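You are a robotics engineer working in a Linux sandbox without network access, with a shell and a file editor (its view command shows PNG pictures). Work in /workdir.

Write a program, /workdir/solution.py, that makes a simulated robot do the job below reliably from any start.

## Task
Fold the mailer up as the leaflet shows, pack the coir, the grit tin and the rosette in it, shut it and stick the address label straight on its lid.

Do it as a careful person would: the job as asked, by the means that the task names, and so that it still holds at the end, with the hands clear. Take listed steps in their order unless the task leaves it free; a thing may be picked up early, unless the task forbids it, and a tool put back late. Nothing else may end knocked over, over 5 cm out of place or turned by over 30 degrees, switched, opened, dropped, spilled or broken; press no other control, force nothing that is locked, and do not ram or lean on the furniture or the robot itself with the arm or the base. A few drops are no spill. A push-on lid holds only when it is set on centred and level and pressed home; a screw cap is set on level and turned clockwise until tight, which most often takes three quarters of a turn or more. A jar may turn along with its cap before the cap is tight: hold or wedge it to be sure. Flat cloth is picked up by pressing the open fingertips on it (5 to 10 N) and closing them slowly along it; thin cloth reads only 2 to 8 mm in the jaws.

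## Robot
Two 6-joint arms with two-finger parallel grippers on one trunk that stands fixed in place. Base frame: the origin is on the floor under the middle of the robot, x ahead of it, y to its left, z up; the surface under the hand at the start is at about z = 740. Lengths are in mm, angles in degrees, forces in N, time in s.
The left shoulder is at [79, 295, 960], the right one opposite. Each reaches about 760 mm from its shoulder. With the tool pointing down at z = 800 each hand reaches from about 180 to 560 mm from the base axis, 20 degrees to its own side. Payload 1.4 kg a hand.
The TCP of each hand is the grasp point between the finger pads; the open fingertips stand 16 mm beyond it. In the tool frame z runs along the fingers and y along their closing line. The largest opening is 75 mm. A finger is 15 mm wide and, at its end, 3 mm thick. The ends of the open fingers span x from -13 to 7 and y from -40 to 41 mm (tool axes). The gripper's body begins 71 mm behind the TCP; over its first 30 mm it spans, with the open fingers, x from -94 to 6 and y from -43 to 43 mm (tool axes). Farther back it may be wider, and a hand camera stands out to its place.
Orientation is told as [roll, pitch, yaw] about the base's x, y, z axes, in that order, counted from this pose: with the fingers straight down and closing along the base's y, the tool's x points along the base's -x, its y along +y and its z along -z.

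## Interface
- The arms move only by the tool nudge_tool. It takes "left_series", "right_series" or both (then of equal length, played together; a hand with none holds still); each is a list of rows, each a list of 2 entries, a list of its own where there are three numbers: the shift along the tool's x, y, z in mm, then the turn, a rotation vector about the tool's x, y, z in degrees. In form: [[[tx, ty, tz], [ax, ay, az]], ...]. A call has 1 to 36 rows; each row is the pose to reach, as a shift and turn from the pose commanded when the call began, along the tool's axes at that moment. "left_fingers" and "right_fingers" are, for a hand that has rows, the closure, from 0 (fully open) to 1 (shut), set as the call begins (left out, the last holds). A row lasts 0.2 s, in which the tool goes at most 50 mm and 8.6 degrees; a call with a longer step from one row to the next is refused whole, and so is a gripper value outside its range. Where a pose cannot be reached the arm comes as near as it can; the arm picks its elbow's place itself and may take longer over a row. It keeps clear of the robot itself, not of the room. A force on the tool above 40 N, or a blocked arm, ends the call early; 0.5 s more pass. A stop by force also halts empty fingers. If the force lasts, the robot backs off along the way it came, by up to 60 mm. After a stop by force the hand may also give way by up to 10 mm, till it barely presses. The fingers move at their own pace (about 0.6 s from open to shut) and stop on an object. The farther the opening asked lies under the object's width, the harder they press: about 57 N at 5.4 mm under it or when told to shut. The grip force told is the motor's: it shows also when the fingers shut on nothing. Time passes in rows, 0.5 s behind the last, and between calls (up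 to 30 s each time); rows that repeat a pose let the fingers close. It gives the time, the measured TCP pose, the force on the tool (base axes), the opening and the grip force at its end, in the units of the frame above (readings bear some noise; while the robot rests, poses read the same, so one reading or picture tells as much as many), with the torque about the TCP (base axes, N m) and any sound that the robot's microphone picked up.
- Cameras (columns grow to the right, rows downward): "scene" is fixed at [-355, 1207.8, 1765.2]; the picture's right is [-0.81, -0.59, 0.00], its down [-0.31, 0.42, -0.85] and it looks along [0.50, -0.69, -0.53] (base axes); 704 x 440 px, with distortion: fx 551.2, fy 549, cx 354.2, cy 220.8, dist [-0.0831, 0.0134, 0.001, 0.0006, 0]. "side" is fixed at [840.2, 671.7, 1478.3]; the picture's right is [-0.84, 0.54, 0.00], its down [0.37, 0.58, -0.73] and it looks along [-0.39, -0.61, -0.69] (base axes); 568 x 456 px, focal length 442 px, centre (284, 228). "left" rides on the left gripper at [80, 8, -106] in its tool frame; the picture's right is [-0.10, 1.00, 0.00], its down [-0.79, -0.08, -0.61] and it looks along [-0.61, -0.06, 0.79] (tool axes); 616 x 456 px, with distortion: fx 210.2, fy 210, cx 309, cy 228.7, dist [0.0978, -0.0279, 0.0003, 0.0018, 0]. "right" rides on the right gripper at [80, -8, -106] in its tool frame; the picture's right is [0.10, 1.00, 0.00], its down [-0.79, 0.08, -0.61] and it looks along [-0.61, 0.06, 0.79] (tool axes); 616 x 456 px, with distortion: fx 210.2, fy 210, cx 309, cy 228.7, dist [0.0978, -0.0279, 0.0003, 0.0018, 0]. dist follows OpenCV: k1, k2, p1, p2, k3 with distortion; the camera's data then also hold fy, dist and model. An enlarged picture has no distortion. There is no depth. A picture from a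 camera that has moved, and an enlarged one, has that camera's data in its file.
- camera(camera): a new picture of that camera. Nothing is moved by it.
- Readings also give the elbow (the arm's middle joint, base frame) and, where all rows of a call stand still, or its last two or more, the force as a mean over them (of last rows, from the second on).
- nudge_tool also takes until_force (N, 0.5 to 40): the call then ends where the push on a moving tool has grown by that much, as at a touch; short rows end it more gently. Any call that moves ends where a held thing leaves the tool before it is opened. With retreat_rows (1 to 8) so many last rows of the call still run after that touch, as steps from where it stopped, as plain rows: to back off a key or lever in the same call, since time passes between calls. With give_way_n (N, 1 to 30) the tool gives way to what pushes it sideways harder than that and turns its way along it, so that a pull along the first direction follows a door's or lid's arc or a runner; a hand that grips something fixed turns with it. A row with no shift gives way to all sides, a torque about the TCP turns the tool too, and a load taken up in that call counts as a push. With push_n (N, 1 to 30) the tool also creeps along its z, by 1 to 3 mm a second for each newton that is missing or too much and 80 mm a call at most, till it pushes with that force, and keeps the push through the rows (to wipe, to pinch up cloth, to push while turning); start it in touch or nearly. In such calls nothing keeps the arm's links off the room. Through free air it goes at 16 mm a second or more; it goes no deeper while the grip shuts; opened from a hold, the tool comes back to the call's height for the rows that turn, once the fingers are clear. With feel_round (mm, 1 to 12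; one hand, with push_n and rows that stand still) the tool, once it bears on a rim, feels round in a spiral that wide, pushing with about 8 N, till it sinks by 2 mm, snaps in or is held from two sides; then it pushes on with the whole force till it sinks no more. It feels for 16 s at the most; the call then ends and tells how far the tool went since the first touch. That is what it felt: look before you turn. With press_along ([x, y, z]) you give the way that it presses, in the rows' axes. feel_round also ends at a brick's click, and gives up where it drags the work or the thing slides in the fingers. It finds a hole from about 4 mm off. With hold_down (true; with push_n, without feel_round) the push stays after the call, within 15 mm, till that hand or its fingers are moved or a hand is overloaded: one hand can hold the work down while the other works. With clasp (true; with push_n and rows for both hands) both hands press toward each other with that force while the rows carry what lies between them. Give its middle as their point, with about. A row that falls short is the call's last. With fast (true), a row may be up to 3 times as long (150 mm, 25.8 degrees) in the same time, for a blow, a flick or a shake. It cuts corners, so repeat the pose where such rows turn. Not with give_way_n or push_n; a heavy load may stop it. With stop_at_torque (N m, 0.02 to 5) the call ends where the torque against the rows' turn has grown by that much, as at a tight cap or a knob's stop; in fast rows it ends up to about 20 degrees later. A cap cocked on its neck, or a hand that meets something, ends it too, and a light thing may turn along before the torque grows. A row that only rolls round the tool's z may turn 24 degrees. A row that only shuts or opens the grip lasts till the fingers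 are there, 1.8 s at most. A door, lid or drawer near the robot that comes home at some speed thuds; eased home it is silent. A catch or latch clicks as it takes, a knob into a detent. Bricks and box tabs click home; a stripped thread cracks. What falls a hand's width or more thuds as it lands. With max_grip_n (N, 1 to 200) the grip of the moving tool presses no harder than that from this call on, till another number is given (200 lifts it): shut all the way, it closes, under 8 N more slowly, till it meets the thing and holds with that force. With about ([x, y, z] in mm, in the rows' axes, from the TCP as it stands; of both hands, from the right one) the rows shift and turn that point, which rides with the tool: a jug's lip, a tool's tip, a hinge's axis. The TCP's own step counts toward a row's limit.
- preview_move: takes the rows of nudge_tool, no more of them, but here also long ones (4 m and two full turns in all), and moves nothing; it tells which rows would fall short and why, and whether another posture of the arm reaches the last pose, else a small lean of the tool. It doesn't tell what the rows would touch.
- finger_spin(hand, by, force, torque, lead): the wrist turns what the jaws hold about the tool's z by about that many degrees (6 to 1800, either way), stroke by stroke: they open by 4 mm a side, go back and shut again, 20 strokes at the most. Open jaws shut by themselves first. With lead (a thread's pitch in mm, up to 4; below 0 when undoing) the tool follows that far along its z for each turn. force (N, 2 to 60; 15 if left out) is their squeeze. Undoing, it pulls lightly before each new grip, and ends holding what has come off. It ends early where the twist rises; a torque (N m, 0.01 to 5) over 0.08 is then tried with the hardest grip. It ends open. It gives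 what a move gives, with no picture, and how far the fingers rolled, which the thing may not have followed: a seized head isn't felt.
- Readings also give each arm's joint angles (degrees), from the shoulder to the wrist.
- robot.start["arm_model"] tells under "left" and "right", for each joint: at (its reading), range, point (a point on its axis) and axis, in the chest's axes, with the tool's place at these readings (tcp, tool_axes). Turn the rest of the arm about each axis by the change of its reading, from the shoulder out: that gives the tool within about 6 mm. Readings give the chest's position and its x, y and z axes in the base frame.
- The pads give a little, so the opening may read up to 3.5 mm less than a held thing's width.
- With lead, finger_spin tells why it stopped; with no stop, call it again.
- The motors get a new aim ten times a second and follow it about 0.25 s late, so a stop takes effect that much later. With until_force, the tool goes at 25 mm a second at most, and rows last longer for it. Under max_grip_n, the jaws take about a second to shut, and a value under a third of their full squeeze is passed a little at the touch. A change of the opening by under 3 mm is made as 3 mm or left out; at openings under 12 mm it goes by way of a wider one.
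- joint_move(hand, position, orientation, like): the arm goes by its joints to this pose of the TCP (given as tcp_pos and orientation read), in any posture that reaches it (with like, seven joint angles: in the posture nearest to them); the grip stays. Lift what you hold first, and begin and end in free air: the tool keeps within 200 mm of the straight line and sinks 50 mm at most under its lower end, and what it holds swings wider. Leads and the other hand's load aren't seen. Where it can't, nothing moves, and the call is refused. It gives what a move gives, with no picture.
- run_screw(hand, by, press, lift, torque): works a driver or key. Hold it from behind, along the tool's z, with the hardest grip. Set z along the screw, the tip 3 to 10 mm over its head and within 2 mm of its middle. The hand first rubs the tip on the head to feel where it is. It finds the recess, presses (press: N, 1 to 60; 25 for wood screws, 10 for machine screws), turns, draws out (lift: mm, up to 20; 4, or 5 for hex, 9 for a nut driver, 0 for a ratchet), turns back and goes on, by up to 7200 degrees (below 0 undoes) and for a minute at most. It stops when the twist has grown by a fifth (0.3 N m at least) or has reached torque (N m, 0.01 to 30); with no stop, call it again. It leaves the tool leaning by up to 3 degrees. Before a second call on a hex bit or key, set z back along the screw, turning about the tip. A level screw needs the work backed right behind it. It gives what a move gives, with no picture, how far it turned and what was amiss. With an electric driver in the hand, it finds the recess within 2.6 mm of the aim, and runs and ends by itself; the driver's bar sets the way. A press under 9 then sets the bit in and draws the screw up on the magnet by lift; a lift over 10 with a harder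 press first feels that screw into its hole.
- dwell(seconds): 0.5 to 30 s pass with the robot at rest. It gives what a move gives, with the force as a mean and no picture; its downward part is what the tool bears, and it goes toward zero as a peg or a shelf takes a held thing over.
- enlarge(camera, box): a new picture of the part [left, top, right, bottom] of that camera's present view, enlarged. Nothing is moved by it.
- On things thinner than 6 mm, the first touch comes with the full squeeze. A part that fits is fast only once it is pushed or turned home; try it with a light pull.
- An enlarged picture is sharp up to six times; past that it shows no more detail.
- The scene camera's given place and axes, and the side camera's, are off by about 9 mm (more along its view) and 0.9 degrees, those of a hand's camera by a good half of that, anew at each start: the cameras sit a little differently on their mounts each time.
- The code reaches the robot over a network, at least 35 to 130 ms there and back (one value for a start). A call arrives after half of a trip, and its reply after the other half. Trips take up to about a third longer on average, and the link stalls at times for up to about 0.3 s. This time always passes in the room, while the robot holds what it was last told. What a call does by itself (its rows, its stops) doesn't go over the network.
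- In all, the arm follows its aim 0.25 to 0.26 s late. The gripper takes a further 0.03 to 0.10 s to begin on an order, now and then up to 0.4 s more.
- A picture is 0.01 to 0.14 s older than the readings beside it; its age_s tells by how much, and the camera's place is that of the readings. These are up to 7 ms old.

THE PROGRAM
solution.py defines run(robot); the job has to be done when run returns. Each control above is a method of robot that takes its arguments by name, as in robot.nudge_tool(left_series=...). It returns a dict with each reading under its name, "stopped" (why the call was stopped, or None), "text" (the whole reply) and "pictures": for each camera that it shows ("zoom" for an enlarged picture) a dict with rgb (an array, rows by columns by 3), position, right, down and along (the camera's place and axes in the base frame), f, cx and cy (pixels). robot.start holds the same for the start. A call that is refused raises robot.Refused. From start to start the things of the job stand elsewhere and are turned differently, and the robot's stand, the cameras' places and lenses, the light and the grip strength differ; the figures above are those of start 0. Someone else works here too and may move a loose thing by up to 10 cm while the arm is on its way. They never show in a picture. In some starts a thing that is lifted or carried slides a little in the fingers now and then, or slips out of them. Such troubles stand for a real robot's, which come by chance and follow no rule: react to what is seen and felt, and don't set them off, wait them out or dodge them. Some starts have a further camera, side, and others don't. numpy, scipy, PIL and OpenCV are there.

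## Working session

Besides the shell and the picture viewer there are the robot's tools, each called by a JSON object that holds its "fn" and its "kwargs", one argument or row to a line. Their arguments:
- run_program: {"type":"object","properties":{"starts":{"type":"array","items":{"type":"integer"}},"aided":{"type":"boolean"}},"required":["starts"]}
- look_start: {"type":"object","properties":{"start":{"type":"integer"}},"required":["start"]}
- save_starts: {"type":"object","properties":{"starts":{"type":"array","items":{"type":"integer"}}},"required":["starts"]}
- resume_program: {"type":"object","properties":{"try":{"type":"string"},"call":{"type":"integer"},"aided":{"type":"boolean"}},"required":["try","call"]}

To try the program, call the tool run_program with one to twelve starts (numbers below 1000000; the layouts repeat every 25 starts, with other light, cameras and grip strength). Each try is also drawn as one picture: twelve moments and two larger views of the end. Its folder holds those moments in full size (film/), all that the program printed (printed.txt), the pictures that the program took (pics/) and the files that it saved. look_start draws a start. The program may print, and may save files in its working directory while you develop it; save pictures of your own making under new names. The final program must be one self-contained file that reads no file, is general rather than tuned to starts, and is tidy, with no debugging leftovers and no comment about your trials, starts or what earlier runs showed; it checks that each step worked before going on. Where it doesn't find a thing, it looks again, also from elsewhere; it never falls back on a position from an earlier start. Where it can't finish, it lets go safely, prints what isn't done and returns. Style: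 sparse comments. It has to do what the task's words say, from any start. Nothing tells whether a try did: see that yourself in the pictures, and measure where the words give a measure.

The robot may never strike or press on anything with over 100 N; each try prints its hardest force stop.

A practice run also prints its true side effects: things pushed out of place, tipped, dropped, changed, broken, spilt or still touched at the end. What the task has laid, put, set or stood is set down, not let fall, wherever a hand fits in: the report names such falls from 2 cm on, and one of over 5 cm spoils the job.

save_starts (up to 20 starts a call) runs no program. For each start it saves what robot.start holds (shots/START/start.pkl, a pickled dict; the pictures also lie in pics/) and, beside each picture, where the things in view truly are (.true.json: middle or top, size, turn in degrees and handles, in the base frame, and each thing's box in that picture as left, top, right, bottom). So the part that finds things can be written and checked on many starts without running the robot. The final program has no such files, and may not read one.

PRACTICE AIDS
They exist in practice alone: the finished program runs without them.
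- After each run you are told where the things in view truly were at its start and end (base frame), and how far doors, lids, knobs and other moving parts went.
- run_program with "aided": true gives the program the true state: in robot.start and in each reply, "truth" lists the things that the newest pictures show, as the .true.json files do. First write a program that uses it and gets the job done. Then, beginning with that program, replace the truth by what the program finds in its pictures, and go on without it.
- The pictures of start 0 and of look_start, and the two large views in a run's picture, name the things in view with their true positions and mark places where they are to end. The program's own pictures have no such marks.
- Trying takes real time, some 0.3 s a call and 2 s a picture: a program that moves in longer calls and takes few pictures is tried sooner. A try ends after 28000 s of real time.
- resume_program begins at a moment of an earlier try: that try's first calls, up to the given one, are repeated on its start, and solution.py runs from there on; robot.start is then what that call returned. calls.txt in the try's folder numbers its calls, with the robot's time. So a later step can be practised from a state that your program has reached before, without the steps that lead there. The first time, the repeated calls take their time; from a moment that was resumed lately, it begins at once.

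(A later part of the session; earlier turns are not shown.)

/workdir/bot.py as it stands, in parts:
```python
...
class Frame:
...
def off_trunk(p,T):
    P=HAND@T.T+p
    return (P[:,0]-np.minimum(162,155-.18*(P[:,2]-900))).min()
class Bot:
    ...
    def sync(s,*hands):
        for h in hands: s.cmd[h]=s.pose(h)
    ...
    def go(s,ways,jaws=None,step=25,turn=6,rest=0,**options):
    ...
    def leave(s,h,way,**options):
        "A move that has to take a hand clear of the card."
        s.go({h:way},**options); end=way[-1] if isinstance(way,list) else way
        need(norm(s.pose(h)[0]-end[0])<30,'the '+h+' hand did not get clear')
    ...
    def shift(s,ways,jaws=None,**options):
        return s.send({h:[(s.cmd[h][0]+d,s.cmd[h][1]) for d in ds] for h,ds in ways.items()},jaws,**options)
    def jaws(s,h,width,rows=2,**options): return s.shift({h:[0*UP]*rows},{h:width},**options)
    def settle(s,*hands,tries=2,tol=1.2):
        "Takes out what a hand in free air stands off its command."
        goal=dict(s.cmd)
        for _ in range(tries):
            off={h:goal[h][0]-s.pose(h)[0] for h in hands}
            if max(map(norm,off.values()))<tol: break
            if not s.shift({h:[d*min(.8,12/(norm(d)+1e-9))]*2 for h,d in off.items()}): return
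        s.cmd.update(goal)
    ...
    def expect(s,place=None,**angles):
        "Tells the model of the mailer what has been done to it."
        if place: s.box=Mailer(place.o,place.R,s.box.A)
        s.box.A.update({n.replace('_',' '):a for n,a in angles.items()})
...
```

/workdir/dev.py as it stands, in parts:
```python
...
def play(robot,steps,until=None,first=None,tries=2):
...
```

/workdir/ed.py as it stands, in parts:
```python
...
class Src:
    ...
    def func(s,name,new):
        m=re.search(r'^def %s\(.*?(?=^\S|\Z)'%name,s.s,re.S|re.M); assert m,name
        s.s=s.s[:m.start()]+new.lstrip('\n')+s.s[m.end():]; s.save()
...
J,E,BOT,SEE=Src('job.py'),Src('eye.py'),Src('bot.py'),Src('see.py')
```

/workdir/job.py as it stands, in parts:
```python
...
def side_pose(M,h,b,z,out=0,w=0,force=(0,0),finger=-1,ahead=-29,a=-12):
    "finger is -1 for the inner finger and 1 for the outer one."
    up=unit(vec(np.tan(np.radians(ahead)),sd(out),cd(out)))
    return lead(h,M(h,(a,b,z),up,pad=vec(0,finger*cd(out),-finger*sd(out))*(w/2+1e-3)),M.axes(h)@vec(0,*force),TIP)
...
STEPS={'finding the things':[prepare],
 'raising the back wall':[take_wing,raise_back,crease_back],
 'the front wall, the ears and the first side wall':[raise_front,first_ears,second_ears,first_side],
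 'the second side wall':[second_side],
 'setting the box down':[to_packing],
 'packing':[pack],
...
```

```bash
cd /workdir; cat dev.py solution_play.py ed.py bs sg; cat lint.py; cat t9.py
```

```text
import sys, pickle, glob, os, traceback
from bot import *
from PIL import Image
np.set_printoptions(precision=1,suppress=True,linewidth=200)
FULL={'front':'front wall','back':'back wall','lid':'lid','tuck':'tuck flap'}
for k in SG: FULL.update({k+' '+a:k+' '+b for a,b in [('front ear',)*2,('back ear',)*2,('wing','lid wing'),('outer','outer wall'),('top','wall top'),('inner','inner wall')]})
def extra(r): return [l for l in r['text'].split('\n') if l and not l.startswith(('left_','right_','chest','time_s','left joints','right joints','head pan'))]
def short(n): return n if ' ' not in n else n[0].upper()+(''.join(w[0] for w in n.split()[1:]) if 'ear' in n else n.split()[1][:3])
def true_things(th,X=lambda p:p):
    def rim(c,yaw,a,b,z): return [X(vec(*c[:2],0)+rv(UP*yaw)@(u*a/2,v*b/2,740+z)) for u in np.linspace(-1,1,9) for v in np.linspace(-1,1,9) if max(abs(u),abs(v))==1]
    t=th['address label']; P=rim(t['centre']+rv(UP*(t['yaw']+90))[:,0]*37.7,t['yaw'],120,118,77)
    t=th['grit tin']; P+=rim(t['centre'],t['yaw'],100,260,9)+rim(t['centre'],t['yaw'],60,215,42)
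    return np.array(P)
class Dev(Bot):
    n=0; clicks=0; gauge=None; seen={}; done='second_side'
    def __init__(s,robot):
        s.th={}; s.note(robot.start); super().__init__(robot)
    def note(s,r):
        for t in r.get('truth',[]): s.th[t['name']]=t
        if r.get('truth'):
            s.fresh={t['name'] for t in r['truth']}
            if 'mailer' not in s.fresh and 'mailer' in s.th:
                Q,t=Mailer((0,0,0),np.eye(3),s.angles()).panels(); A,Bq=[],[]
                for n in ('front','back','left outer','right outer','lid'):
                    if 'mailer '+FULL[n] in s.fresh:
                        P=np.array(PARTS[n][3]); i=NAMES.index(n); A.append(complex(*(Q[i]@(*(P.min(0)+P.max(0))/2,0)+t[i])[:2])); Bq.append(complex(*s.th['mailer '+FULL[n]]['centre'][:2]))
                if len(A)>1 and np.std(A)>25:
                    A,Bq=np.array(A),np.array(Bq); k=((Bq-Bq.mean())*np.conj(A-A.mean())).sum(); k/=abs(k); c=Bq.mean()-k*A.mean()
                    s.th['mailer']=dict(s.th['mailer'],centre=[c.real,c.imag,741],yaw=np.degrees(np.angle(k))-90,tilt=0)
    def call(s,name,**kw):
        s.n+=1; r=super().call(name,**kw); s.note(r)
        if name=='preview_move': return r
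        f=sys._getframe(1)
        while f.f_back and f.f_code.co_filename.endswith(('bot.py','dev.py')): via=f.f_code.co_name; f=f.f_back
        notes=[e[:6]+'..'+e[e.find('(row'):][:90] if 'out of reach' in e else e[:110] for e in extra(r) if 'stops so far' not in e and (name not in ('camera','enlarge') or 'heard' in e)]
        hands=[h for h in SG if h+'_series' in kw]
        if hands or notes:
            T=s.truth() if s.gauge else Frame(380,0,0); out='%d %s:%d %s'%(s.n,f.f_code.co_name,f.f_lineno,via[:4])
            for h in hands: out+=' %s %d %d %d F %d %d %d w%.3g'%(h[0].upper(),*T.local(h,s.tip(h)).round(),*(T.axes(h).T@s.force(h)).round(),round(s.width(h),1))
            if s.gauge:
                if not hasattr(s,'told'): s.told={}
                now=s.angles()|{'x':T.o[0],'y':T.o[1],'yaw':T.yaw,'tilt':s.th['mailer']['tilt']}
                for n,a in now.items():
                    if abs(a-s.told.get(n,0))>=2: s.told[n]=a; out+=' %s=%.0f'%(short(n),a)
            t=s.th.get('address label')
            if t and 'address label' in s.fresh and s.gauge and f.f_code.co_name in ('peel','stick','press','dab'):
                F=s.seen['label'] if f.f_code.co_name=='peel' else T; now='lab %d %d %d r%.0f t%.0f %s'%(*F.local(L,s.X(t['centre'])),t['yaw']+90-F.yaw,t['tilt'],t.get('foot_top_z',''))
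                if now!=getattr(s,'lab',''): s.lab=now; out+=' '+now
            print(out,*['!! '+e for e in notes])
        return r
    def judge(s,h,cam,shift,tilt,loose,box,share):
        true=s.model() if s.gauge else box; f=sys._getframe(2)
        while f.f_code.co_filename.endswith('eye.py'): f=f.f_back
        os.makedirs('looks',exist_ok=True); pickle.dump((h,cam.rgb,cam.o,cam.R,cam.f,cam.c,cam.dist,s.box,shift,tilt,loose,true,[n for n,f in FULL.items() if 'mailer '+f in s.fresh]),open('looks/%03d.pkl'%s.n,'wb'))
        print('%d %s:%d LOOK %s q%.2f err %d %d r%.1f t%.0f'%(s.n,f.f_code.co_name,f.f_lineno,h[0].upper(),share,*(true.R.T@(box.o-true.o))[:2].round(),logR(true.R.T@box.R)[2],norm(logR(true.R.T@box.R)[:2])),' '.join('%s=%.0f/%.0f%s'%(short(n),box.A[n],true.A[n],'' if 'mailer '+FULL[n] in s.fresh else '?') for n in NAMES[1:] if loose.get(n.replace(' ','_'),0)>3 or abs(box.A[n]-true.A[n])>6 and 'mailer '+FULL[n] in s.fresh))
    def judge_thing(s,name,place,cam):
        t=s.th.get('address label' if name=='label' else name); os.makedirs('looks',exist_ok=True); pickle.dump((name,cam.rgb,cam.o,cam.R,cam.f,cam.c,cam.dist,t and s.X(t['centre'])),open('looks/%03d%s.pkl'%(s.n,name[0]),'wb'))
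        if place is None or t is None: return print(s.n,'SPY',name,place and place.o[:2])
        print(s.n,'SPY',name,'err',(place.o-s.X(t['centre']))[:2].round(1),'r%.1f'%((place.yaw-t['yaw']-90*(name=='label')-logR(s.gauge[0])[2]+90)%180-90) if name in ('coir','label') else '',t['centre'],t['tilt'])
    def true_things(s):
        import t1
        here=os.getcwd(); os.chdir('/workdir'); th=t1.things(int(here.split('start')[-1])%25); os.chdir(here)
        return true_things(th,s.X)
    def set_gauge(s,box):
        if 'mailer' not in s.th: return
        m=s.th['mailer']; Q=box.R@rv((0,0,-m['yaw']-90)); s.gauge=Q,box.o-Q@(*m['centre'][:2],740); print('gauge',box.o[:2]-m['centre'][:2],logR(Q)[2].round(1))
    def X(s,p): return s.gauge[0]@p+s.gauge[1] if s.gauge else vec(*p)
    def truth(s):
        m=s.th['mailer']; return Frame(*s.X(m['centre'])[:2],m['yaw']+90+logR(s.gauge[0])[2])
    def angles(s): return {n:s.th['mailer '+f]['now'] for n,f in FULL.items() if 'mailer '+f in s.th}
    def st(s,M,tag,h,*names,at=TIP,side=None):
        if 'mailer' not in s.th: return print(tag,h[0],M.local(h,s.tip(h,at)).round(),'F',s.force(h).round(),'w%.0f'%s.width(h))
        T=s.truth(); d=M.R.T@(T.o-M.o); full=lambda n:'mailer '+FULL.get(n,FULL.get((side or h)+' '+n))
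        A=' '.join('%s=%s'%(''.join(w[0] for w in n.split()) if ' ' in n else n[:3],'%.0f'%s.th[full(n)]['now'] if full(n) in s.fresh else '?') for n in names)
        print(tag,h[0],M.local(h,s.tip(h,at)).round().astype(int),'F',(M.axes(h).T@s.force(h)).round().astype(int),'w%.0f'%s.width(h),A,'M %.0f %.0f r%.0f t%.0f'%(*d[:2],T.yaw-M.yaw,s.th['mailer']['tilt']))
    def all(s): print('  ALL',' | '.join(f"{n} {a:.0f}" for n,a in s.angles().items() if abs(a)>2),'| M',s.truth().o[:2],'%.0f'%s.truth().yaw)
    def pic(s,cam,name=None):
        p=s.call('camera',camera=cam)['pictures'][cam]
        if name: Image.fromarray(p['rgb']).save(name+'.png')
        return p
    def zoom(s,cam,X,w,name):
        if not hasattr(s,'cams'): s.cams={}
        if cam not in s.cams: s.cams[cam]=Cam(s.pic(cam))
        c=s.cams[cam].px(X); H,W=s.cams[cam].rgb.shape[:2]; h=w*H/W; x=np.clip(c[0],w,W-w); y=np.clip(c[1],h,H-h)
        Image.fromarray(s.call('enlarge',camera=cam,box=[int(x-w),int(y-h),int(x+w),int(y+h)])['pictures']['zoom']['rgb']).save(name+'.png')
    def model(s):
        T=s.truth(); m=s.th['mailer']; box=Mailer(T.o,T.R,s.angles())
        if m['tilt'] or any(s.th.get(k,{'centre':[0,0,0]})['centre'][2]>746 for k in ('mailer','mailer front wall') if k in s.fresh and s.th[k].get('now',0)<3):
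            def off(v):
                b=Mailer(T.o+v[:3],T.R@rv(v[3:]),box.A); Q,t=b.panels(); out=[]
                for n,f in [('base',0),*FULL.items()]:
                    k='mailer '+f if f else 'mailer'
                    if k in s.fresh and n.split()[-1] in ('base','front','back','outer','inner','top'):
                        P=np.array(PARTS[n][3]); i=NAMES.index(n); out+=list(Q[i]@(*(P.min(0)+P.max(0))/2,0)+t[i]-s.X(s.th[k]['centre']))
                return np.r_[out,v*.05]
            v=least_squares(off,np.zeros(6)).x; box=Mailer(T.o+v[:3],T.R@rv(v[3:]),box.A)
        return box
    def keep(s,h,tag):
        shot=s.shot(h); pickle.dump((shot.h,shot.cam.rgb,*shot.place(s.err[h]),s.model(),[n for n,f in FULL.items() if 'mailer '+f in s.fresh]),open('/workdir/keep/%s_%s.pkl'%(os.getcwd().split('/')[-1][:3]+'%d'%s.last['time_s'],tag),'wb'))
    def keep_label(s,h,tag):
        cam=s.shot(h).view(s.err); Image.fromarray(cam.rgb).save(tag+'.png'); t=s.th['address label']
        pickle.dump((cam.rgb,cam.o,cam.R,cam.f,cam.c,cam.dist,s.pose(R),s.grip,s.box,s.model(),s.X(t['centre']),t),open('/workdir/keep/label_%s_%s.pkl'%(os.getcwd().split('/')[-1][:3],tag),'wb'))
    def __getstate__(s): return {k:v for k,v in s.__dict__.items() if k!='robot'}
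def key(r): return '/workdir/ck/%.1f_%.1f_%.1f.pkl'%(r['time_s'],*r['left_tcp_pos'][:2])
def mark(B,stage):
    B.stage=stage; os.makedirs('/workdir/ck',exist_ok=True); pickle.dump(B,open(key(B.last),'wb')); print('== %s /%d t=%.0f'%(stage,B.n,B.last['time_s']))
def begin(robot):
    sys.stdout=open('log.txt','w',buffering=1)
    if robot.start['time_s']==0: B=Dev(robot); B.stage=None; return B
    now=vec(robot.start['time_s'],*robot.start['left_tcp_pos'][:2]); far=lambda f: round(norm((vec(*map(float,f.split('/')[-1][:-4].split('_')))-now)*(.5,1,1)),2)
    fs=[f for f in glob.glob('/workdir/ck/*.pkl') if far(f)<3]
    if not fs:
        f=max([f for f in glob.glob('/workdir/ck/*.pkl') if float(f.split('/')[-1].split('_')[0])<now[0]],key=os.path.getmtime); print('older',f)
        B=pickle.load(open(f,'rb')); B.robot=robot; B.last=robot.start; B.note(robot.start); B.sync(L,R); return B
    B=pickle.load(open(min(fs,key=far),'rb')); B.robot=robot; return B
def play(robot,steps,until=None,first=None,tries=2):
    import job
    B=begin(robot); flat=[(f.__name__,g) for g,fs in steps.items() for f in fs]; names=[n for n,g in flat]
    if B.stage=='end': B.stage=B.done and names[names.index(B.done)+1]
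    if first: B.stage=first
    i=names.index(B.stage) if B.stage else 0; fails={}
    while i<len(flat):
        n,g=flat[i]; mark(B,n)
        if n==until: return
        try: getattr(job,n)(B); B.done=n; i+=1
        except Failed as e:
            print('FAILED',n,e); B.all(); fails[g]=fails.get(g,0)+1
            for h in SG: B.pic(h,'z%d%s'%(sum(fails.values()),h[0]))
            try:
                job.release(B)
                if fails[g]>=tries: return print('GAVE UP')
                if B.first: job.take_stock(B)
            except Failed as e: return print('FAILED stock',e)
            i=names.index(steps[g][0].__name__)
    mark(B,'end')
import sys; sys.path.insert(0,'/workdir')
from dev import *
from job import *
def run(robot): play(robot,STEPS)
import re
class Src:
    def __init__(s,f): s.f=f; s.s=open(f).read()
    def rep(s,a,b,cnt=1):
        assert a in s.s,a
        s.s=s.s.replace(a,b,cnt); s.save()
    def func(s,name,new):
        m=re.search(r'^def %s\(.*?(?=^\S|\Z)'%name,s.s,re.S|re.M); assert m,name
        s.s=s.s[:m.start()]+new.lstrip('\n')+s.s[m.end():]; s.save()
    def save(s): open(s.f,'w').write(s.s)
J,E,BOT,SEE=Src('job.py'),Src('eye.py'),Src('bot.py'),Src('see.py')
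#!/bin/bash
n=${1:-$(ls /workdir/runs | tail -1 | cut -c1-3)}
for d in /workdir/runs/${n}_*; do echo "## $(basename $d) $(grep '^==' $d/log.txt | tail -1) stops:$(grep -c 'passed its limit' $d/log.txt) short:$(grep -c 'short by' $d/log.txt)"; grep -A1 "FAILED" $d/log.txt | cut -c1-330; grep -A30 Traceback $d/printed.txt | tail -4; done
#!/bin/bash
# sg run_start from [to]
sed -n "/== $2/,/== ${3:-zzz}/p" /workdir/runs/$(ls /workdir/runs | grep "^$1\$")/log.txt | sed 's/(1 is at the shoulder)//; s/(the readings are from after.*//; s/; the commanded pose is now.*//; s/the force on the tool passed its limit/FORCE/; s/stopped in row/row/' | cut -c1-${W:-170}
import sys,symtable,builtins,importlib
for m in sys.argv[1:] or ['solution','job','bot','see']:
    mod=importlib.import_module(m)
    def walk(t):
        for s in t.get_symbols():
            if s.is_global() and s.is_referenced() and not hasattr(mod,s.get_name()) and not hasattr(builtins,s.get_name()): print('UNDEFINED',m,t.get_name(),s.get_name())
        for c in t.get_children(): walk(c)
    walk(symtable.symtable(open(m+'.py').read(),m,'exec'))
from dry import *
import t1,dev,time,sys
spots=[]; real=job.spot
f=lambda M:'%.0f,%.0f,%.0f'%(*M.o[:2],M.yaw)
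for n in (map(int,sys.argv[1:]) if sys.argv[1:] else range(25)):
    th=t1.things(n); m=th['mailer']; t=time.time()
    B=Fake(Mailer((*m['centre'][:2],740),rv(UP*(m['yaw']+90))),L,th); B.things=obstacles(B); job.print=lambda *a:None; out=[]
    for st in STAGES[1:]: st(B); out.append(f(B.place))
    print(n,B.first[0],' '.join(o for i,o in enumerate(out) if i==0 or o!=out[i-1]),'|',worst(B,1),'|',arms(B,12),'|',room_gaps(B,th,6))
```

```bash
cd /workdir; W=170 ./sg 174_start11 first_side second_side | head -70
```

```text
== first_side /224 t=386
225 approach:65 trav R -21 237 165 F 4 -3 1 w0 x=383
226 raise_side:238 LOOK R q0.52 err -1 -1 r-0.3 t0 
227 raise_side:243 go L 3 99 11 F -1 0 4 w2.2 R -33 262 176 F 5 -1 0 w0 Lout=12 x=387 y=119 yaw=-2 tilt=13
228 raise_side:244 go R -32 272 77 F 0 0 4 w0
229 raise_side:244 go R -43 173 56 F -1 3 4 w0 Lfe=91 Rout=11 Rtop=6 Rinn=6 x=394 y=125 yaw=0
230 raise_side:246 go L 1 96 14 F 0 2 4 w2.2 R -39 152 92 F 0 2 -6 w0 Rout=27 y=120
231 raise_side:246 go L 2 97 13 F 1 3 -4 w2.2 R -40 142 82 F -3 4 1 w0 Lout=10 Rout=43 Rtop=4 Rinn=3 y=116 tilt=10
232 raise_side:246 go L 2 96 14 F -3 4 1 w2.2 R -41 135 54 F -4 4 2 w0 Lout=1 Rout=60 Rtop=1 tilt=1
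233 raise_side:246 go L 1 96 13 F -2 4 1 w2.2 R -38 114 60 F -1 1 -6 w0 Rfe=89 Rout=85 y=119
234 raise_side:247 go R -29 109 108 F 1 2 -5 w0 Rout=88 x=390 y=117
235 roll:251 go R -31 135 88 F 0 0 4 w74.5 Rtop=5
236 roll:252 go R -27 89 46 F -1 4 7 w74.8 Rtop=66 Rinn=29
237 roll:254 insi R -24 83 46 F 0 2 -1 w59.8 Rinn=44 y=121
238 roll:254 insi R -22 82 32 F -2 4 5 w51.9 Rinn=67
239 roll:254 insi R -23 84 17 F -2 5 3 w44.9 Rtop=70 Rinn=80 y=116
240 roll:254 insi R -21 91 19 F 3 -4 -3 w30.8 Rtop=72 Rinn=89 x=387 y=113 yaw=-2
241 roll:254 insi R -24 97 25 F 3 -6 -4 w16.9 Rinn=101
242 seat:259 go R -22 97 34 F 0 -2 -5 w16.9 Rtop=70 x=390 y=109
243 seat:259 sett R -22 98 37 F 0 -1 -6 w16.9
244 seat:259 jaws R -23 100 37 F 2 -5 0 w9 Rinn=111
245 seat:259 go R -24 103 23 F -8 4 29 w9.1 Rinn=109 y=114
246 seat:260 jaws R -22 105 13 F -3 2 9 w18.2
247 seat:259 go R -21 97 24 F 4 -6 -4 w18.3 Rtop=64 y=111
248 seat:259 sett R -22 96 34 F 1 -1 -6 w18.3 Rtop=62
249 seat:259 jaws R -20 100 34 F 1 -1 -4 w9 Rtop=67 Rinn=112 y=109
250 seat:259 go R -22 104 20 F -10 5 31 w9 Rtop=70 Rinn=110 x=388 y=113
251 seat:260 jaws R -21 99 28 F -2 2 0 w17.9 Rtop=67 Rinn=106
252 seat:259 go R -16 98 22 F -3 1 -2 w18.1
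253 seat:259 sett R -17 96 31 F 3 -2 -5 w18.1 Rtop=63
254 seat:259 jaws R -17 100 32 F 0 -1 0 w9.2 Rtop=67 Rinn=113 y=110
255 seat:259 go R -17 100 11 F -2 2 10 w9.9 y=113
256 seat:260 jaws R -16 99 12 F -1 1 0 w17.6 Rinn=109
257 seat:259 go R -17 96 29 F 0 0 -5 w17.9 Rtop=61 y=110
258 seat:259 sett R -18 96 37 F 0 -1 -5 w17.9
259 seat:259 jaws R -18 99 37 F 0 -1 0 w8.8 Rtop=68 Rinn=112
260 seat:259 go R -19 104 24 F -8 4 33 w8.7 y=113
261 seat:260 jaws R -18 98 32 F -1 1 1 w17.8 Rtop=65 Rinn=106
262 seat:262 jaws R -17 98 32 F -1 1 1 w29.8 Rtop=62 Rinn=102
263 seat:262 leav R -14 98 75 F 1 0 -4 w30 Rout=83 Rtop=43 Rinn=76 y=110
264 approach:65 trav R -64 214 146 F 5 -3 -1 w29.8 Rtop=40 Rinn=67
265 approach:65 trav R -68 213 157 F -4 2 -1 w29.8
266 lock_side:279 LOOK R q0.48 err -1 1 r-0.6 t0 Rout=47/83? Rtop=67/40 Rinn=87/67
FAILED first_side the right wall does not lock
  ALL front 86 | back 91 | lid -14 | left front ear 90 | left back ear 90 | left wing 2 | right front ear 89 | right back ear 89 | right outer 83 | right top 40 | right i
269 release:474 jaws L 3 100 13 F 2 -1 0 w30.1 front=58 Lfe=87
270 release:476 go L -5 99 151 F 0 1 -3 w30.2 lid=-18 Rfe=86
271 release:474 jaws R -68 213 158 F -1 1 -1 w57.8 front=53
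272 release:476 go R -70 219 193 F 0 -1 -2 w57.8
273 approach:65 trav R -64 216 171 F -5 2 -1 w0
274 take_stock:481 LOOK R q0.46 err 1 -1 r0.0 t0 front=88/53 back=92/91? lid=-19/-18 tuck=2/0 Lwin=2/2 Rwin=4/1? Rtop=67/39 Rinn=87/66
275 approach:65 trav L -61 218 169 F -6 -1 -2 w0 Rout=51
276 approach:65 trav L -55 215 170 F -5 -2 -1 w0
277 take_stock:481 LOOK L q0.43 err -1 -1 r-1.3 t0 back=91/91? lid=-19/-18? tuck=2/0? Lwin=8/2 Rwin=-1/1 Rtop=67/39 Rinn=87/66
== raise_front /277 t=473
278 take_front:155 trav R -84 53 118 F 0 0 2 w75
279 take_front:155 trav R -75 53 115 F -3 6 1 w75
280 take_front:155 sett R -74 52 116 F -3 6 1 w75
281 take_front:155 go R -73 55 47 F 0 -1 3 w75 front=42 back=89 Rinn=65 x=402 y=118 yaw=1
282 take_front:156 insi R -89 52 44 F -2 4 3 w44.9 front=46 x=412
283 take_front:156 insi R -104 48 39 F 0 0 3 w23.9 x=416 yaw=3
284 take_front:156 insi R -96 48 45 F 3 -1 6 w2.5 front=57 back=86 yaw=-1
285 raise_front:178 go R -70 49 51 F -3 4 21 w2.5 front=86 x=412 y=115 yaw=-3
286 approach:65 trav L -79 209 171 F -7 -1 -2 w0
287 raise_front:179 LOOK L q0.52 err -2 -2 r-0.9 t0 front=86/86 back=87/86 lid=-19/-17 Lwin=10/2? Rtop=67/39 Rinn=87/65
288 approach:65 trav L -54 214 170 F -8 -2 -2 w0
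289 raise_front:179 LOOK L q0.52 err -2 -1 r-0.6 t0 front=86/86 back=87/86 lid=-19/-17 Lwin=10/2? Rtop=67/39 Rinn=87/65
== first_ears /289 t=495
290 tow:182 go R -72 58 53 F 1 -6 14 w2.5 front=84 x=395 y=39 yaw=7 tilt=4
291 first_ears:271 hold R -73 56 54 F 2 -6 11 w2.5
```

```bash
cd /workdir; W=170 ./sg 174_start3 first_side to_packing | head -90; cat model.py | head -40
```

```text
== first_side /258 t=443
259 approach:65 trav R -18 239 163 F 5 -2 1 w0
260 raise_side:238 LOOK R q0.53 err -1 -2 r-0.3 t0 Lwin=10/3
261 raise_side:243 go L 2 103 12 F 1 -1 3 w2.2 R -25 266 174 F 0 -1 -3 w0 Lfe=88 Lout=12 x=383 y=84 yaw=-0 tilt=12
262 raise_side:244 go R -32 272 78 F -2 -2 3 w0
263 raise_side:244 go R -43 170 57 F -1 2 5 w0 Lfe=91 Lbe=91 Rout=12 Rtop=7 Rinn=6 x=389 y=89 yaw=2
264 raise_side:246 go L 0 98 14 F 0 0 3 w2.2 R -40 153 91 F 0 1 -6 w0 Rout=28 Rinn=4 x=391 y=85 tilt=14
265 raise_side:246 go L 1 99 14 F -4 4 2 w2.2 R -40 144 80 F 0 2 -7 w0 Lout=7 Rout=43 Rtop=3 y=82 tilt=9
266 raise_side:246 go L 1 99 13 F -2 3 1 w2.2 R -41 136 55 F -4 3 3 w0 Lout=1 Rout=61 Rinn=1 tilt=0
267 raise_side:246 go L 0 98 14 F -2 4 2 w2.2 R -39 113 62 F 1 2 -6 w0 Rout=86
268 raise_side:247 go R -35 112 110 F 0 1 -4 w0
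269 roll:251 go R -38 135 88 F -2 0 4 w74.8 Rout=89 Rtop=5 Rinn=4
270 roll:252 go R -40 92 42 F -2 3 5 w74.8 Rtop=88 Rinn=10
271 roll:254 insi R -35 84 45 F 0 1 -3 w60 Rtop=98 Rinn=8 y=85
272 roll:254 insi R -32 82 32 F -3 4 5 w52 Rinn=29
273 roll:254 insi R -31 83 21 F -2 3 4 w46 Rinn=45
274 roll:254 insi R -31 91 21 F 3 -4 -3 w32.5 Rinn=59 x=387 y=81
275 roll:254 insi R -32 102 27 F 3 -4 -4 w17.6 Rtop=69 Rinn=110 !! row 3 (right hand): the held thing left the tool
276 roll:254 insi R -26 98 29 F -4 4 2 w17.6
277 seat:259 go R -20 101 37 F -2 0 -2 w17.6
278 seat:259 sett R -20 102 38 F 2 -5 -3 w17.6
279 seat:259 jaws R -21 102 37 F 2 -4 -1 w9.4 Rtop=74 Rinn=106 y=79
280 seat:259 go R -19 103 15 F -2 1 14 w9.8 Rtop=83 Rinn=97 !! heard: click, click
281 seat:260 jaws R -18 102 17 F 0 0 0 w18.4
282 seat:262 jaws R -18 102 17 F 0 0 0 w30.4
283 seat:262 leav R -20 102 90 F 0 0 -3 w30.4
== second_side /283 t=486
284 approach:65 trav R -18 106 94 F 5 -6 -1 w36.4
285 approach:65 trav R -11 101 103 F 1 -1 -3 w36.4
286 hold_side:266 LOOK R q0.40 err 0 -4 r-0.4 t0 
287 hold_side:266 go R 1 104 87 F -1 -1 2 w36.4
288 hold_side:266 sett R 1 103 86 F 0 0 4 w36.4
289 hold_side:266 sett R -1 104 84 F 1 -1 2 w36.4
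290 hold_side:266 go R -2 103 30 F 1 1 2 w36.4
291 hold_side:266 sett R -1 103 30 F -2 1 2 w36.4
292 hold_side:266 jaws R 0 102 30 F -2 2 2 w8.7
293 let_go:235 jaws L -2 102 13 F 2 -1 -1 w40.2 yaw=-0
294 let_go:235 leav L 3 99 120 F 1 0 -4 w40.2
295 approach:65 trav L -56 214 169 F -3 -1 -1 w0
296 second_side:286 LOOK L q0.54 err -1 0 r-0.1 t0 Lfe=91/90? Lbe=90/90? Lwin=11/3
297 tow:182 go R 1 105 29 F 2 -5 4 w8.5 x=393 y=13 yaw=-2 tilt=3
298 approach:65 trav L -25 223 162 F 5 3 0 w0
299 raise_side:238 LOOK L q0.25 err 3 -9 r-0.9 t4 
300 look:60 go L -23 224 163 F 2 1 0 w0 y=11
301 look:60 trav L -64 201 171 F -5 -1 -2 w0
302 raise_side:238 LOOK L q0.34 err -2 -2 r-1.1 t3 
303 approach:65 trav L -13 237 163 F 3 1 2 w0
304 raise_side:238 LOOK L q0.31 err 2 -6 r-0.8 t3 
305 raise_side:243 go L -11 257 174 F -5 -3 -1 w0 R -1 105 30 F 4 -3 1 w8.5 y=4 tilt=16
306 raise_side:244 go L -12 264 77 F -1 0 3 w0
307 raise_side:244 go L -14 171 59 F -1 12 7 w0 Lout=3 Ltop=18 Linn=16 y=-8 tilt=12
308 raise_side:246 go L -13 156 92 F 0 3 -4 w0 R -2 103 29 F 0 4 7 w8.5 Lout=30 Ltop=7 Linn=5
309 raise_side:246 go L -13 149 81 F -2 2 1 w0 R -2 102 29 F -1 5 2 w8.5 Lout=46 Ltop=4 Linn=3 tilt=7
310 raise_side:246 go L -12 139 61 F -5 7 11 w0 R -2 99 30 F -3 7 4 w8.5 Lout=62 tilt=0
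311 raise_side:246 go L -10 113 64 F 0 2 -5 w0 R -2 100 29 F -4 6 3 w8.5 Lout=85
312 raise_side:247 go L -11 112 109 F 0 0 -5 w0 y=-2
313 roll:251 go L -11 136 86 F 0 0 3 w74.5 Ltop=9 Linn=7
314 roll:252 go L -11 93 41 F -3 2 6 w74.8 Lout=90 Ltop=88 Linn=14 y=-4
315 roll:254 insi L -7 85 43 F 0 0 -2 w59.8 Ltop=98 Linn=12
316 roll:254 insi L -6 83 30 F -3 2 4 w51.8 Linn=32
317 roll:254 insi L -4 82 19 F -3 2 3 w45.9 Linn=47
318 roll:254 insi L -4 91 20 F 4 -5 -3 w32.1 Linn=59
319 roll:254 insi L -5 97 26 F 4 -4 -4 w16.6 Ltop=74 Linn=98 y=1 !! row 3 (left hand): the held thing left the tool
320 roll:254 insi L -4 97 28 F 5 -4 -5 w16.6 tilt=2
321 seat:259 go L -4 95 36 F 0 0 -6 w16.6 y=9 tilt=4
322 seat:259 sett L -4 95 38 F 5 -4 -5 w16.6
323 seat:259 jaws L -5 96 38 F 5 -4 0 w14.8 Linn=101
324 seat:259 go L -3 99 16 F -3 2 16 w15.6 y=0 tilt=0
325 seat:260 jaws L -2 98 17 F -1 0 0 w18.1 Ltop=72
326 seat:259 go L -4 101 31 F 1 -2 -5 w18.3 y=3
327 seat:259 sett L -5 101 36 F 1 -2 -4 w18.3
328 seat:259 jaws L -5 101 37 F 2 -2 0 w8.8 Ltop=70 Linn=111
329 seat:259 go L -6 104 19 F -8 0 29 w9.2 Ltop=81 Linn=99 !! heard: click, click
330 seat:260 jaws L -5 102 25 F 0 0 1 w17.8
331 seat:262 jaws L -2 102 25 F 0 0 0 w29.8
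332 seat:262 leav L -5 108 83 F 0 -1 -3 w29.8
== to_packing /332 t=574
from core import *
from scipy.spatial import ConvexHull
# flat outlines (a,b) for the left half; name: parent, hinge point, hinge axis, polygon
def sym(P): return P+[(a,-b) for a,b in P[::-1]]
PARTS={
 'base':(None,None,None,sym([(-64,103),(64,103)])),
 'front':('base',(-64,0),(0,1,0),sym([(-133.5,100),(-64,100)])),
 'back':('base',(64,0),(0,-1,0),sym([(64,100),(133,100)])),
 'lid':('back',(133,0),(0,-1,0),sym([(133,93),(258,93)])),
 'tuck':('lid',(258,0),(0,-1,0),sym([(258,87),(300,87),(312,83),(318,75),(320,64)]))}
for s,k in ((1,'L'),(-1,'R')):
    m=lambda P:[(a,s*b) for a,b in P]
    PARTS.update({
    'fe'+k:('front',(0,s*100),(s,0,0),m([(-67,100),(-67,157),(-71,161),(-116,161),(-128.5,136),(-131,100)])),
    'be'+k:('back',(0,s*100),(s,0,0),m([(67,100),(67,157),(71,161),(116,161),(128.5,136),(131,100)])),
    'wing'+k:('lid',(0,s*93),(s,0,0),m([(136,93),(136,100),(143,118),(160,137),(188,154),(230,154),(251,93)])),
    'outer'+k:('base',(0,s*103),(s,0,0),m([(-67,103),(67,103),(67,172),(-67,172)])),
    'top'+k:('outer'+k,(0,s*172),(s,0,0),m([(-63,172),(63,172),(63,179),(-63,179)])),
    'inner'+k:('top'+k,(0,s*179),(s,0,0),m([(-62,179),(62,179),(58.5,247),(-58.5,247)]))})
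def place(name,A):
    par,p,ax,_=PARTS[name]
    if par is None: return np.eye(3),vec(0,0,1.5)
    Rp,tp=place(par,A); Rk=rv(vec(*ax)*A.get(name,A.get(name[:-1],0))); p=vec(*p,0)
    return Rp@Rk,tp+Rp@(p-Rk@p)
_g={}
def grid(name):
    if name not in _g:
        P=np.array(PARTS[name][3],np.float32); lo,hi=P.min(0),P.max(0)
        G=[(a,b) for a in np.arange(lo[0],hi[0],4) for b in np.arange(lo[1],hi[1],4) if cv2.pointPolygonTest(P,(float(a),float(b)),False)>0]
        for u,v in zip(P,np.roll(P,1,0)): G+=list(np.linspace(u,v,int(np.linalg.norm(u-v)/2)+2))
        _g[name]=np.c_[np.array(G),np.zeros(len(G))]
    return _g[name]
def cloud(name,A): Rk,t=place(name,A); return grid(name)@Rk.T+t
def box(x,y,z): return np.array([(a,b,c) for a in x for b in y for c in z],float)
def pieces(w):
    y=w/2; out={}
    for s,k in ((1,'+'),(-1,'-')):
        a=[(7,0,16),(7,2.5,16),(-5,0,16),(-5,2.5,16),(7,0,-10),(7,7.5,-10),(-26,0,-10),(-26,7.5,-10)]
        b=[(7,0,-10),(7,7.5,-10),(-26,0,-10),(-26,7.5,-10),(7,0,-52),(7,24,-52),(-52,16,-33),(-52,0,-33),(-72,0,-52),(-72,24,-52)]
        out['tip'+k]=(np.array(a,float)+(0,y,0))*(1,s,1); out['fin'+k]=(np.array(b,float)+(0,y,0))*(1,s,1)
```

```bash
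cd /workdir; cat > /tmp/e1.py <<'EOF'
from ed import *
J.func('seat','''
def seat_pose(M,h,z,b=100): return side_pose(M,h,b,z,ahead=-43,a=24)
def seat(B,h,clicks):
    "Holds the double wall shut and presses on it with the palm till its tabs are heard to click into their slots."
    M=B.place; S=lambda *v: seat_pose(M,h,*v)
    for force in (5,9,5,12):
        B.go({h:S(24)},step=12,rest=1); B.settle(h,tries=1); B.jaws(h,0,6,max_grip_n=force); B.go({h:S(12)},step=4,rest=1)
        for _ in range(2):
            if B.clicks<clicks: B.shift({h:[0*UP]*6},push_n=26,along=-UP)
        B.sync(h); B.jaws(h,18,max_grip_n=200)
        if B.clicks>=clicks: break
    B.jaws(h,30); B.sync(h); B.leave(h,[S(50),side_pose(M,h,100,100)]); B.expect(**{h+'_outer':85,h+'_top':82,h+'_inner':98})
''')
EOF
python3 /tmp/e1.py; cat > solution.py <<'EOF'
import sys; sys.path.insert(0,'/workdir')
from dev import *
from job import *
def run(robot): play(robot,STEPS,until='second_side',tries=1)
EOF
python3 -c "
import sys; sys.path.insert(0,'/workdir')
from job import *
for x in (340,360,385,410):
  print(x,[round(min(ik(L,*seat_pose(Frame(x,y,a),L,z))[1] for z in (12,50))) for y in (-100,0,100) for a in (-15,0,15)],round(off_trunk(*seat_pose(Frame(x,0,0),L,12))))
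"
```

```text
340 [55, 54, 47, 36, 34, 38, 23, 19, 19] 33
360 [58, 55, 48, 40, 38, 40, 28, 23, 22] 53
385 [63, 57, 48, 45, 42, 44, 34, 29, 27] 78
410 [68, 58, 49, 50, 47, 49, 40, 34, 32] 103
```

{"fn": "resume_program", "kwargs": {
  "try": "174_start11",
  "call": 224,
  "aided": true
}}

```text
start 11: the program ran to its end; ended at 429 s after 25 calls; force stops 1, the hardest at 41 N; side effects: parcel left front ear is still touched; parcel left back ear is still touched; picture: runs/175_start11/film.png
truly, at the start (base frame, mm): mailer middle [296.0, 68.0, 741.0], turned -123.0 degrees; coir middle [444.0, 429.0, 760.0], turned -90.0 degrees; mailer inside top [299.0, 66.0, 743.0], turned -123.0 degrees; grit tin middle [359.0, 429.0, 760.0], turned -90.0 degrees; rosette middle [275.0, 430.0, 766.0], turned -90.0 degrees; address label middle [365.0, -290.0, 815.0], turned -79.0 degrees; mailer right outer wall middle [221.0, -48.0, 741.0], turned to 0.0 degrees (shut 90.0, open 0.0); mailer front wall middle [213.0, 121.0, 741.0], turned to 0.0 degrees (shut 90.0, open 0.0); mailer back wall middle [379.0, 15.0, 741.0], turned to -0.0 degrees (shut 90.0, open 0.0); mailer right front ear middle [144.0, 12.0, 741.0], turned to -0.0 degrees (shut 90.0, open 0.0); mailer right wall top middle [201.0, -80.0, 741.0], turned to 0.0 degrees (shut 90.0, open 0.0); mailer right back ear middle [308.0, -93.0, 741.0], turned to 0.0 degrees (shut 90.0, open 0.0); mailer right inner wall middle [181.0, -111.0, 741.0], turned to 0.0 degrees (shut 90.0, open 0.0); mailer left outer wall middle [370.0, 185.0, 741.0], turned to 0.0 degrees (shut 90.0, open 0.0); goods board middle [359.0, 429.0, 744.0], turned -90.0 degrees; mailer left front ear middle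 [283.0, 229.0, 741.0], turned to -0.0 degrees (shut 90.0, open 0.0)
truly, at the end (base frame, mm): mailer middle [391.0, 110.0, 742.0], turned -90.0 degrees; coir middle [444.0, 429.0, 760.0], turned -90.0 degrees; mailer inside top [395.0, 110.0, 743.0], turned -90.0 degrees; grit tin middle [359.0, 429.0, 760.0], turned -90.0 degrees; rosette middle [275.0, 430.0, 766.0], turned -90.0 degrees; address label middle [365.0, -290.0, 815.0], turned -79.0 degrees; mailer left front ear middle [354.0, 210.0, 777.0], turned to 90.9 degrees (shut 90.0, open 0.0); mailer left back ear middle [426.0, 209.0, 775.0], turned to 91.3 degrees (shut 90.0, open 0.0); mailer left outer wall middle [391.0, 248.0, 742.0], turned to 0.6 degrees (shut 90.0, open 0.0); mailer right wall top middle [390.0, 10.0, 811.0], turned to 89.2 degrees (shut 90.0, open 0.0); mailer right front ear middle [353.0, 10.0, 777.0], turned to 89.5 degrees (shut 90.0, open 0.0); mailer right outer wall middle [390.0, 6.0, 776.0], turned to 89.6 degrees (shut 90.0, open 0.0); mailer right inner wall middle [390.0, 14.0, 777.0], turned to 90.2 degrees (shut 90.0, open 0.0); mailer left wall top middle [391.0, 286.0, 743.0], turned to 0.7 degrees (shut 90.0, open 0.0); mailer right back ear middle [425.0, 10.0, 774.0], turned to 89.6 degrees (shut 90.0, open 0.0); mailer front wall middle [325.0, 110.0, 776.0], turned to 86.2 degrees (shut 90.0, open 0.0)
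truly, parts that move: mailer right outer wall turns from 90 (shut) to 0 (open) degrees: 0 at the start, 0 to 90.4 on the way, 89.6 at the end; mailer front wall turns from 90 (shut) to 0 (open) degrees: 0 at the start, 0 to 92 on the way, 86.2 at the end; mailer back wall turns from 90 (shut) to 0 (open) degrees: -0 at the start, -0.2 to 161.7 on the way, 91.6 at the end; mailer right front ear turns from 90 (shut) to 0 (open) degrees: -0 at the start, -1.7 to 166.2 on the way, 89.5 at the end; mailer right wall top turns from 90 (shut) to 0 (open) degrees: 0 at the start, 0 to 89.2 on the way, 89.2 at the end; mailer right back ear turns from 90 (shut) to 0 (open) degrees: 0 at the start, -75.6 to 172 on the way, 89.6 at the end; mailer right inner wall turns from 90 (shut) to 0 (open) degrees: 0 at the start, 0 to 112.4 on the way, 90.2 at the end; mailer left outer wall turns from 90 (shut) to 0 (open) degrees: 0 at the start, -0.1 to 13.4 on the way, 0.6 at the end
```

```bash
cd /workdir; W=170 ./sg 175_start11 first_side second_side | tail -16
```

```text
235 roll:251 go R -31 134 88 F 0 -1 4 w74.5 Rtop=5 Rinn=4
236 roll:252 go R -27 88 45 F -1 4 8 w74.6 Rtop=67 Rinn=29
237 roll:254 insi R -24 83 44 F 0 2 -1 w59.8 Rinn=45 y=120
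238 roll:254 insi R -22 82 31 F -3 4 5 w51.9 Rinn=66
239 roll:254 insi R -22 83 17 F -2 4 3 w44.9 Rtop=69 Rinn=80 x=389 y=116
240 roll:254 insi R -21 91 18 F 3 -5 -2 w32.2 Rtop=72 Rinn=89 y=114
241 roll:254 insi R -23 97 25 F 2 -4 -4 w18.1 Rinn=100 y=112
242 seat:260 go R -2 98 22 F -1 -3 1 w18.1 Rtop=68 Rinn=104 x=393 yaw=0
243 seat:260 sett R 2 98 25 F -5 3 3 w18.1
244 seat:260 jaws R 4 102 24 F -5 4 1 w9.8 Rinn=112
245 seat:260 go R 3 103 18 F -7 3 16 w10.4 Rinn=110 y=114
246 seat:262 shif R 3 104 16 F -9 3 27 w10.6 Rtop=81 Rinn=99 yaw=2 !! heard: click, click
247 seat:263 jaws R 5 101 17 F -9 2 24 w17.8 Rtop=88 Rinn=93 x=396
248 seat:265 jaws R 6 95 19 F -6 -2 20 w29.7 Rinn=90
249 seat:265 leav R -34 111 85 F 0 0 -3 w29.8
== second_side /249 t=429
```

```bash
cd /workdir; sed -i 's/ahead=-43,a=24/ahead=-43,a=32/' job.py; W=170 ./sg 174_start8 first_side second_side | head -24; for s in 0 1 3 4 5 6 8 11; do echo $s; grep "raise_side:24[34]" runs/174_start$s/log.txt | cut -c1-150; done
```

```text
== first_side /194 t=353
195 approach:65 trav R -12 236 165 F 5 -1 2 w0
196 raise_side:238 LOOK R q0.56 err 0 -3 r-0.2 t1 
197 raise_side:243 go L 3 100 13 F 1 -1 -1 w2.3 R -6 263 177 F 4 -1 0 w0 Lout=10 x=384 y=59 tilt=11
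198 raise_side:244 go R -12 272 80 F -1 -1 2 w0
199 raise_side:244 go R -20 172 58 F 0 2 3 w0 Rout=-10 Rtop=4 Rinn=23 x=389 y=65 yaw=-2 tilt=9
200 raise_side:246 go L 1 96 13 F 2 0 -1 w2.3 R -17 156 91 F -1 1 -5 w0
201 raise_side:246 go L 1 98 15 F -1 1 -1 w2.3 R -12 141 82 F -2 1 -2 w0 Lout=4 y=54 tilt=6
202 raise_side:246 go L 2 98 16 F -3 4 2 w2.3 R -13 128 58 F -3 3 2 w0 Lout=1 Rout=-0 y=50 tilt=1
203 raise_side:246 go L 2 99 16 F -4 3 3 w2.3 R -14 104 63 F 0 1 -5 w0 Rfe=93
204 raise_side:247 go R -13 104 108 F 1 0 -5 w0 Rfe=86
205 roll:251 go R -14 129 88 F 0 -2 4 w74.9
206 roll:252 go R -19 90 35 F -2 3 4 w74.9
207 roll:254 insi R -12 83 37 F 1 0 -4 w60.1
208 roll:254 insi R -11 82 26 F -3 3 2 w51.9
209 roll:254 insi R -12 83 15 F -3 4 2 w46
210 roll:254 insi R -13 91 18 F 3 -4 -3 w32
211 roll:254 insi R -11 98 26 F 3 -5 -3 w17.9
212 seat:259 go R -7 102 36 F -1 0 -4 w17.9
213 seat:259 sett R -8 102 37 F 3 -3 -3 w17.9
214 seat:259 jaws R -8 102 38 F 2 -2 -1 w2.7 Rfe=89 x=386
215 seat:259 go R -5 102 17 F -3 1 18 w3.1
216 seat:260 jaws R -9 106 11 F -1 0 5 w18.3 Rfe=86
217 seat:259 go R -11 106 29 F 3 -5 -4 w18.3
0
1
176 raise_side:243 go L 3 101 13 F 2 -1 4 w2.2 R -24 261 176 F -4 -2 -1 w0 Lout=13 x=386 y=1 yaw=-4 tilt=13
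177 raise_side:244 go R -27 268 80 F 0 1 3 w0
178 raise_side:244 go R -31 166 60 F -1 4 5 w0 Rout=10 Rtop=9 Rinn=8 x=390 y=5
231 raise_side:243 go L -13 261 175 F -5 -2 -2 w0 R -1 101 28 F -3 3 7 w8.7 tilt=14
232 raise_side:244 go L -15 268 77 F 0 -2 2 w0
233 raise_side:244 go L -22 167 60 F -3 10 8 w0 Lout=4 Ltop=18 Linn=16 x=394 y=-8 tilt=12
3
261 raise_side:243 go L 2 103 12 F 1 -1 3 w2.2 R -25 266 174 F 0 -1 -3 w0 Lfe=88 Lout=12 x=383 y=84 yaw=-0 tilt=12
262 raise_side:244 go R -32 272 78 F -2 -2 3 w0
263 raise_side:244 go R -43 170 57 F -1 2 5 w0 Lfe=91 Lbe=91 Rout=12 Rtop=7 Rinn=6 x=389 y=89 yaw=2
305 raise_side:243 go L -11 257 174 F -5 -3 -1 w0 R -1 105 30 F 4 -3 1 w8.5 y=4 tilt=16
306 raise_side:244 go L -12 264 77 F -1 0 3 w0
307 raise_side:244 go L -14 171 59 F -1 12 7 w0 Lout=3 Ltop=18 Linn=16 y=-8 tilt=12
4
180 raise_side:243 go L 2 98 12 F 0 -1 6 w2 R -29 261 177 F 2 -2 0 w0 Lout=13 x=371 y=136 yaw=-0 tilt=13
181 raise_side:244 go R -30 272 80 F 0 0 4 w0
182 raise_side:244 go R -36 171 54 F -1 3 2 w0 Rout=10 Rtop=6 Rinn=5 x=374 y=140
240 raise_side:243 go L -11 259 174 F -5 -3 -1 w0 R -3 105 27 F 2 -1 3 w8.6 y=5 tilt=15
241 raise_side:244 go L -14 266 77 F -1 0 3 w0
242 raise_side:244 go L -17 167 59 F -2 10 7 w0 Ltop=19 Linn=18 Rtop=75 Rinn=106 x=396 y=-1 tilt=13
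5
197 raise_side:243 go L -27 257 179 F 5 -3 1 w0 R 2 100 13 F 0 0 5 w2.2 Rout=13 x=388 y=-74 yaw=3 tilt=13
198 raise_side:244 go L -34 268 82 F 0 -1 4 w0
199 raise_side:244 go L -39 166 57 F -2 5 6 w0 Lout=11 Ltop=7 Linn=6 x=392 y=-77
240 raise_side:243 go L -3 102 25 F 2 -1 1 w8.6 R -13 257 174 F 1 -1 1 w0 x=389 tilt=14
241 raise_side:244 go R -18 264 77 F -2 -1 3 w0
242 raise_side:244 go R -22 168 58 F -2 11 6 w0 Rout=4 Rtop=19 Rinn=16 x=393 y=27 tilt=12
6
8
197 raise_side:243 go L 3 100 13 F 1 -1 -1 w2.3 R -6 263 177 F 4 -1 0 w0 Lout=10 x=384 y=59 tilt=11
198 raise_side:244 go R -12 272 80 F -1 -1 2 w0
199 raise_side:244 go R -20 172 58 F 0 2 3 w0 Rout=-10 Rtop=4 Rinn=23 x=389 y=65 yaw=-2 tilt=9
289 raise_side:243 go L 2 100 11 F 1 -1 1 w2.3 R -11 266 175 F -2 -1 -2 w0 Lout=11 y=58 tilt=12
290 raise_side:244 go R -16 273 78 F 0 0 4 w0 x=384
291 raise_side:244 go R -21 172 54 F -2 4 5 w0 Lfe=90 Lbe=89 Rtop=9 Rinn=33 x=387 y=60
11
227 raise_side:243 go L 3 99 11 F -1 0 4 w2.2 R -33 262 176 F 5 -1 0 w0 Lout=12 x=387 y=119 yaw=-2 tilt=13
228 raise_side:244 go R -32 272 77 F 0 0 4 w0
229 raise_side:244 go R -43 173 56 F -1 3 4 w0 Lfe=91 Rout=11 Rtop=6 Rinn=6 x=394 y=125 yaw=0
328 raise_side:243 go L 1 100 14 F -2 0 3 w2.1 R -14 266 171 F 6 -2 0 w0 Lout=10 Ltop=2 y=120 tilt=13
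329 raise_side:244 go R -18 275 76 F 0 0 4 w0
330 raise_side:244 go R -18 172 52 F -1 1 5 w0
```

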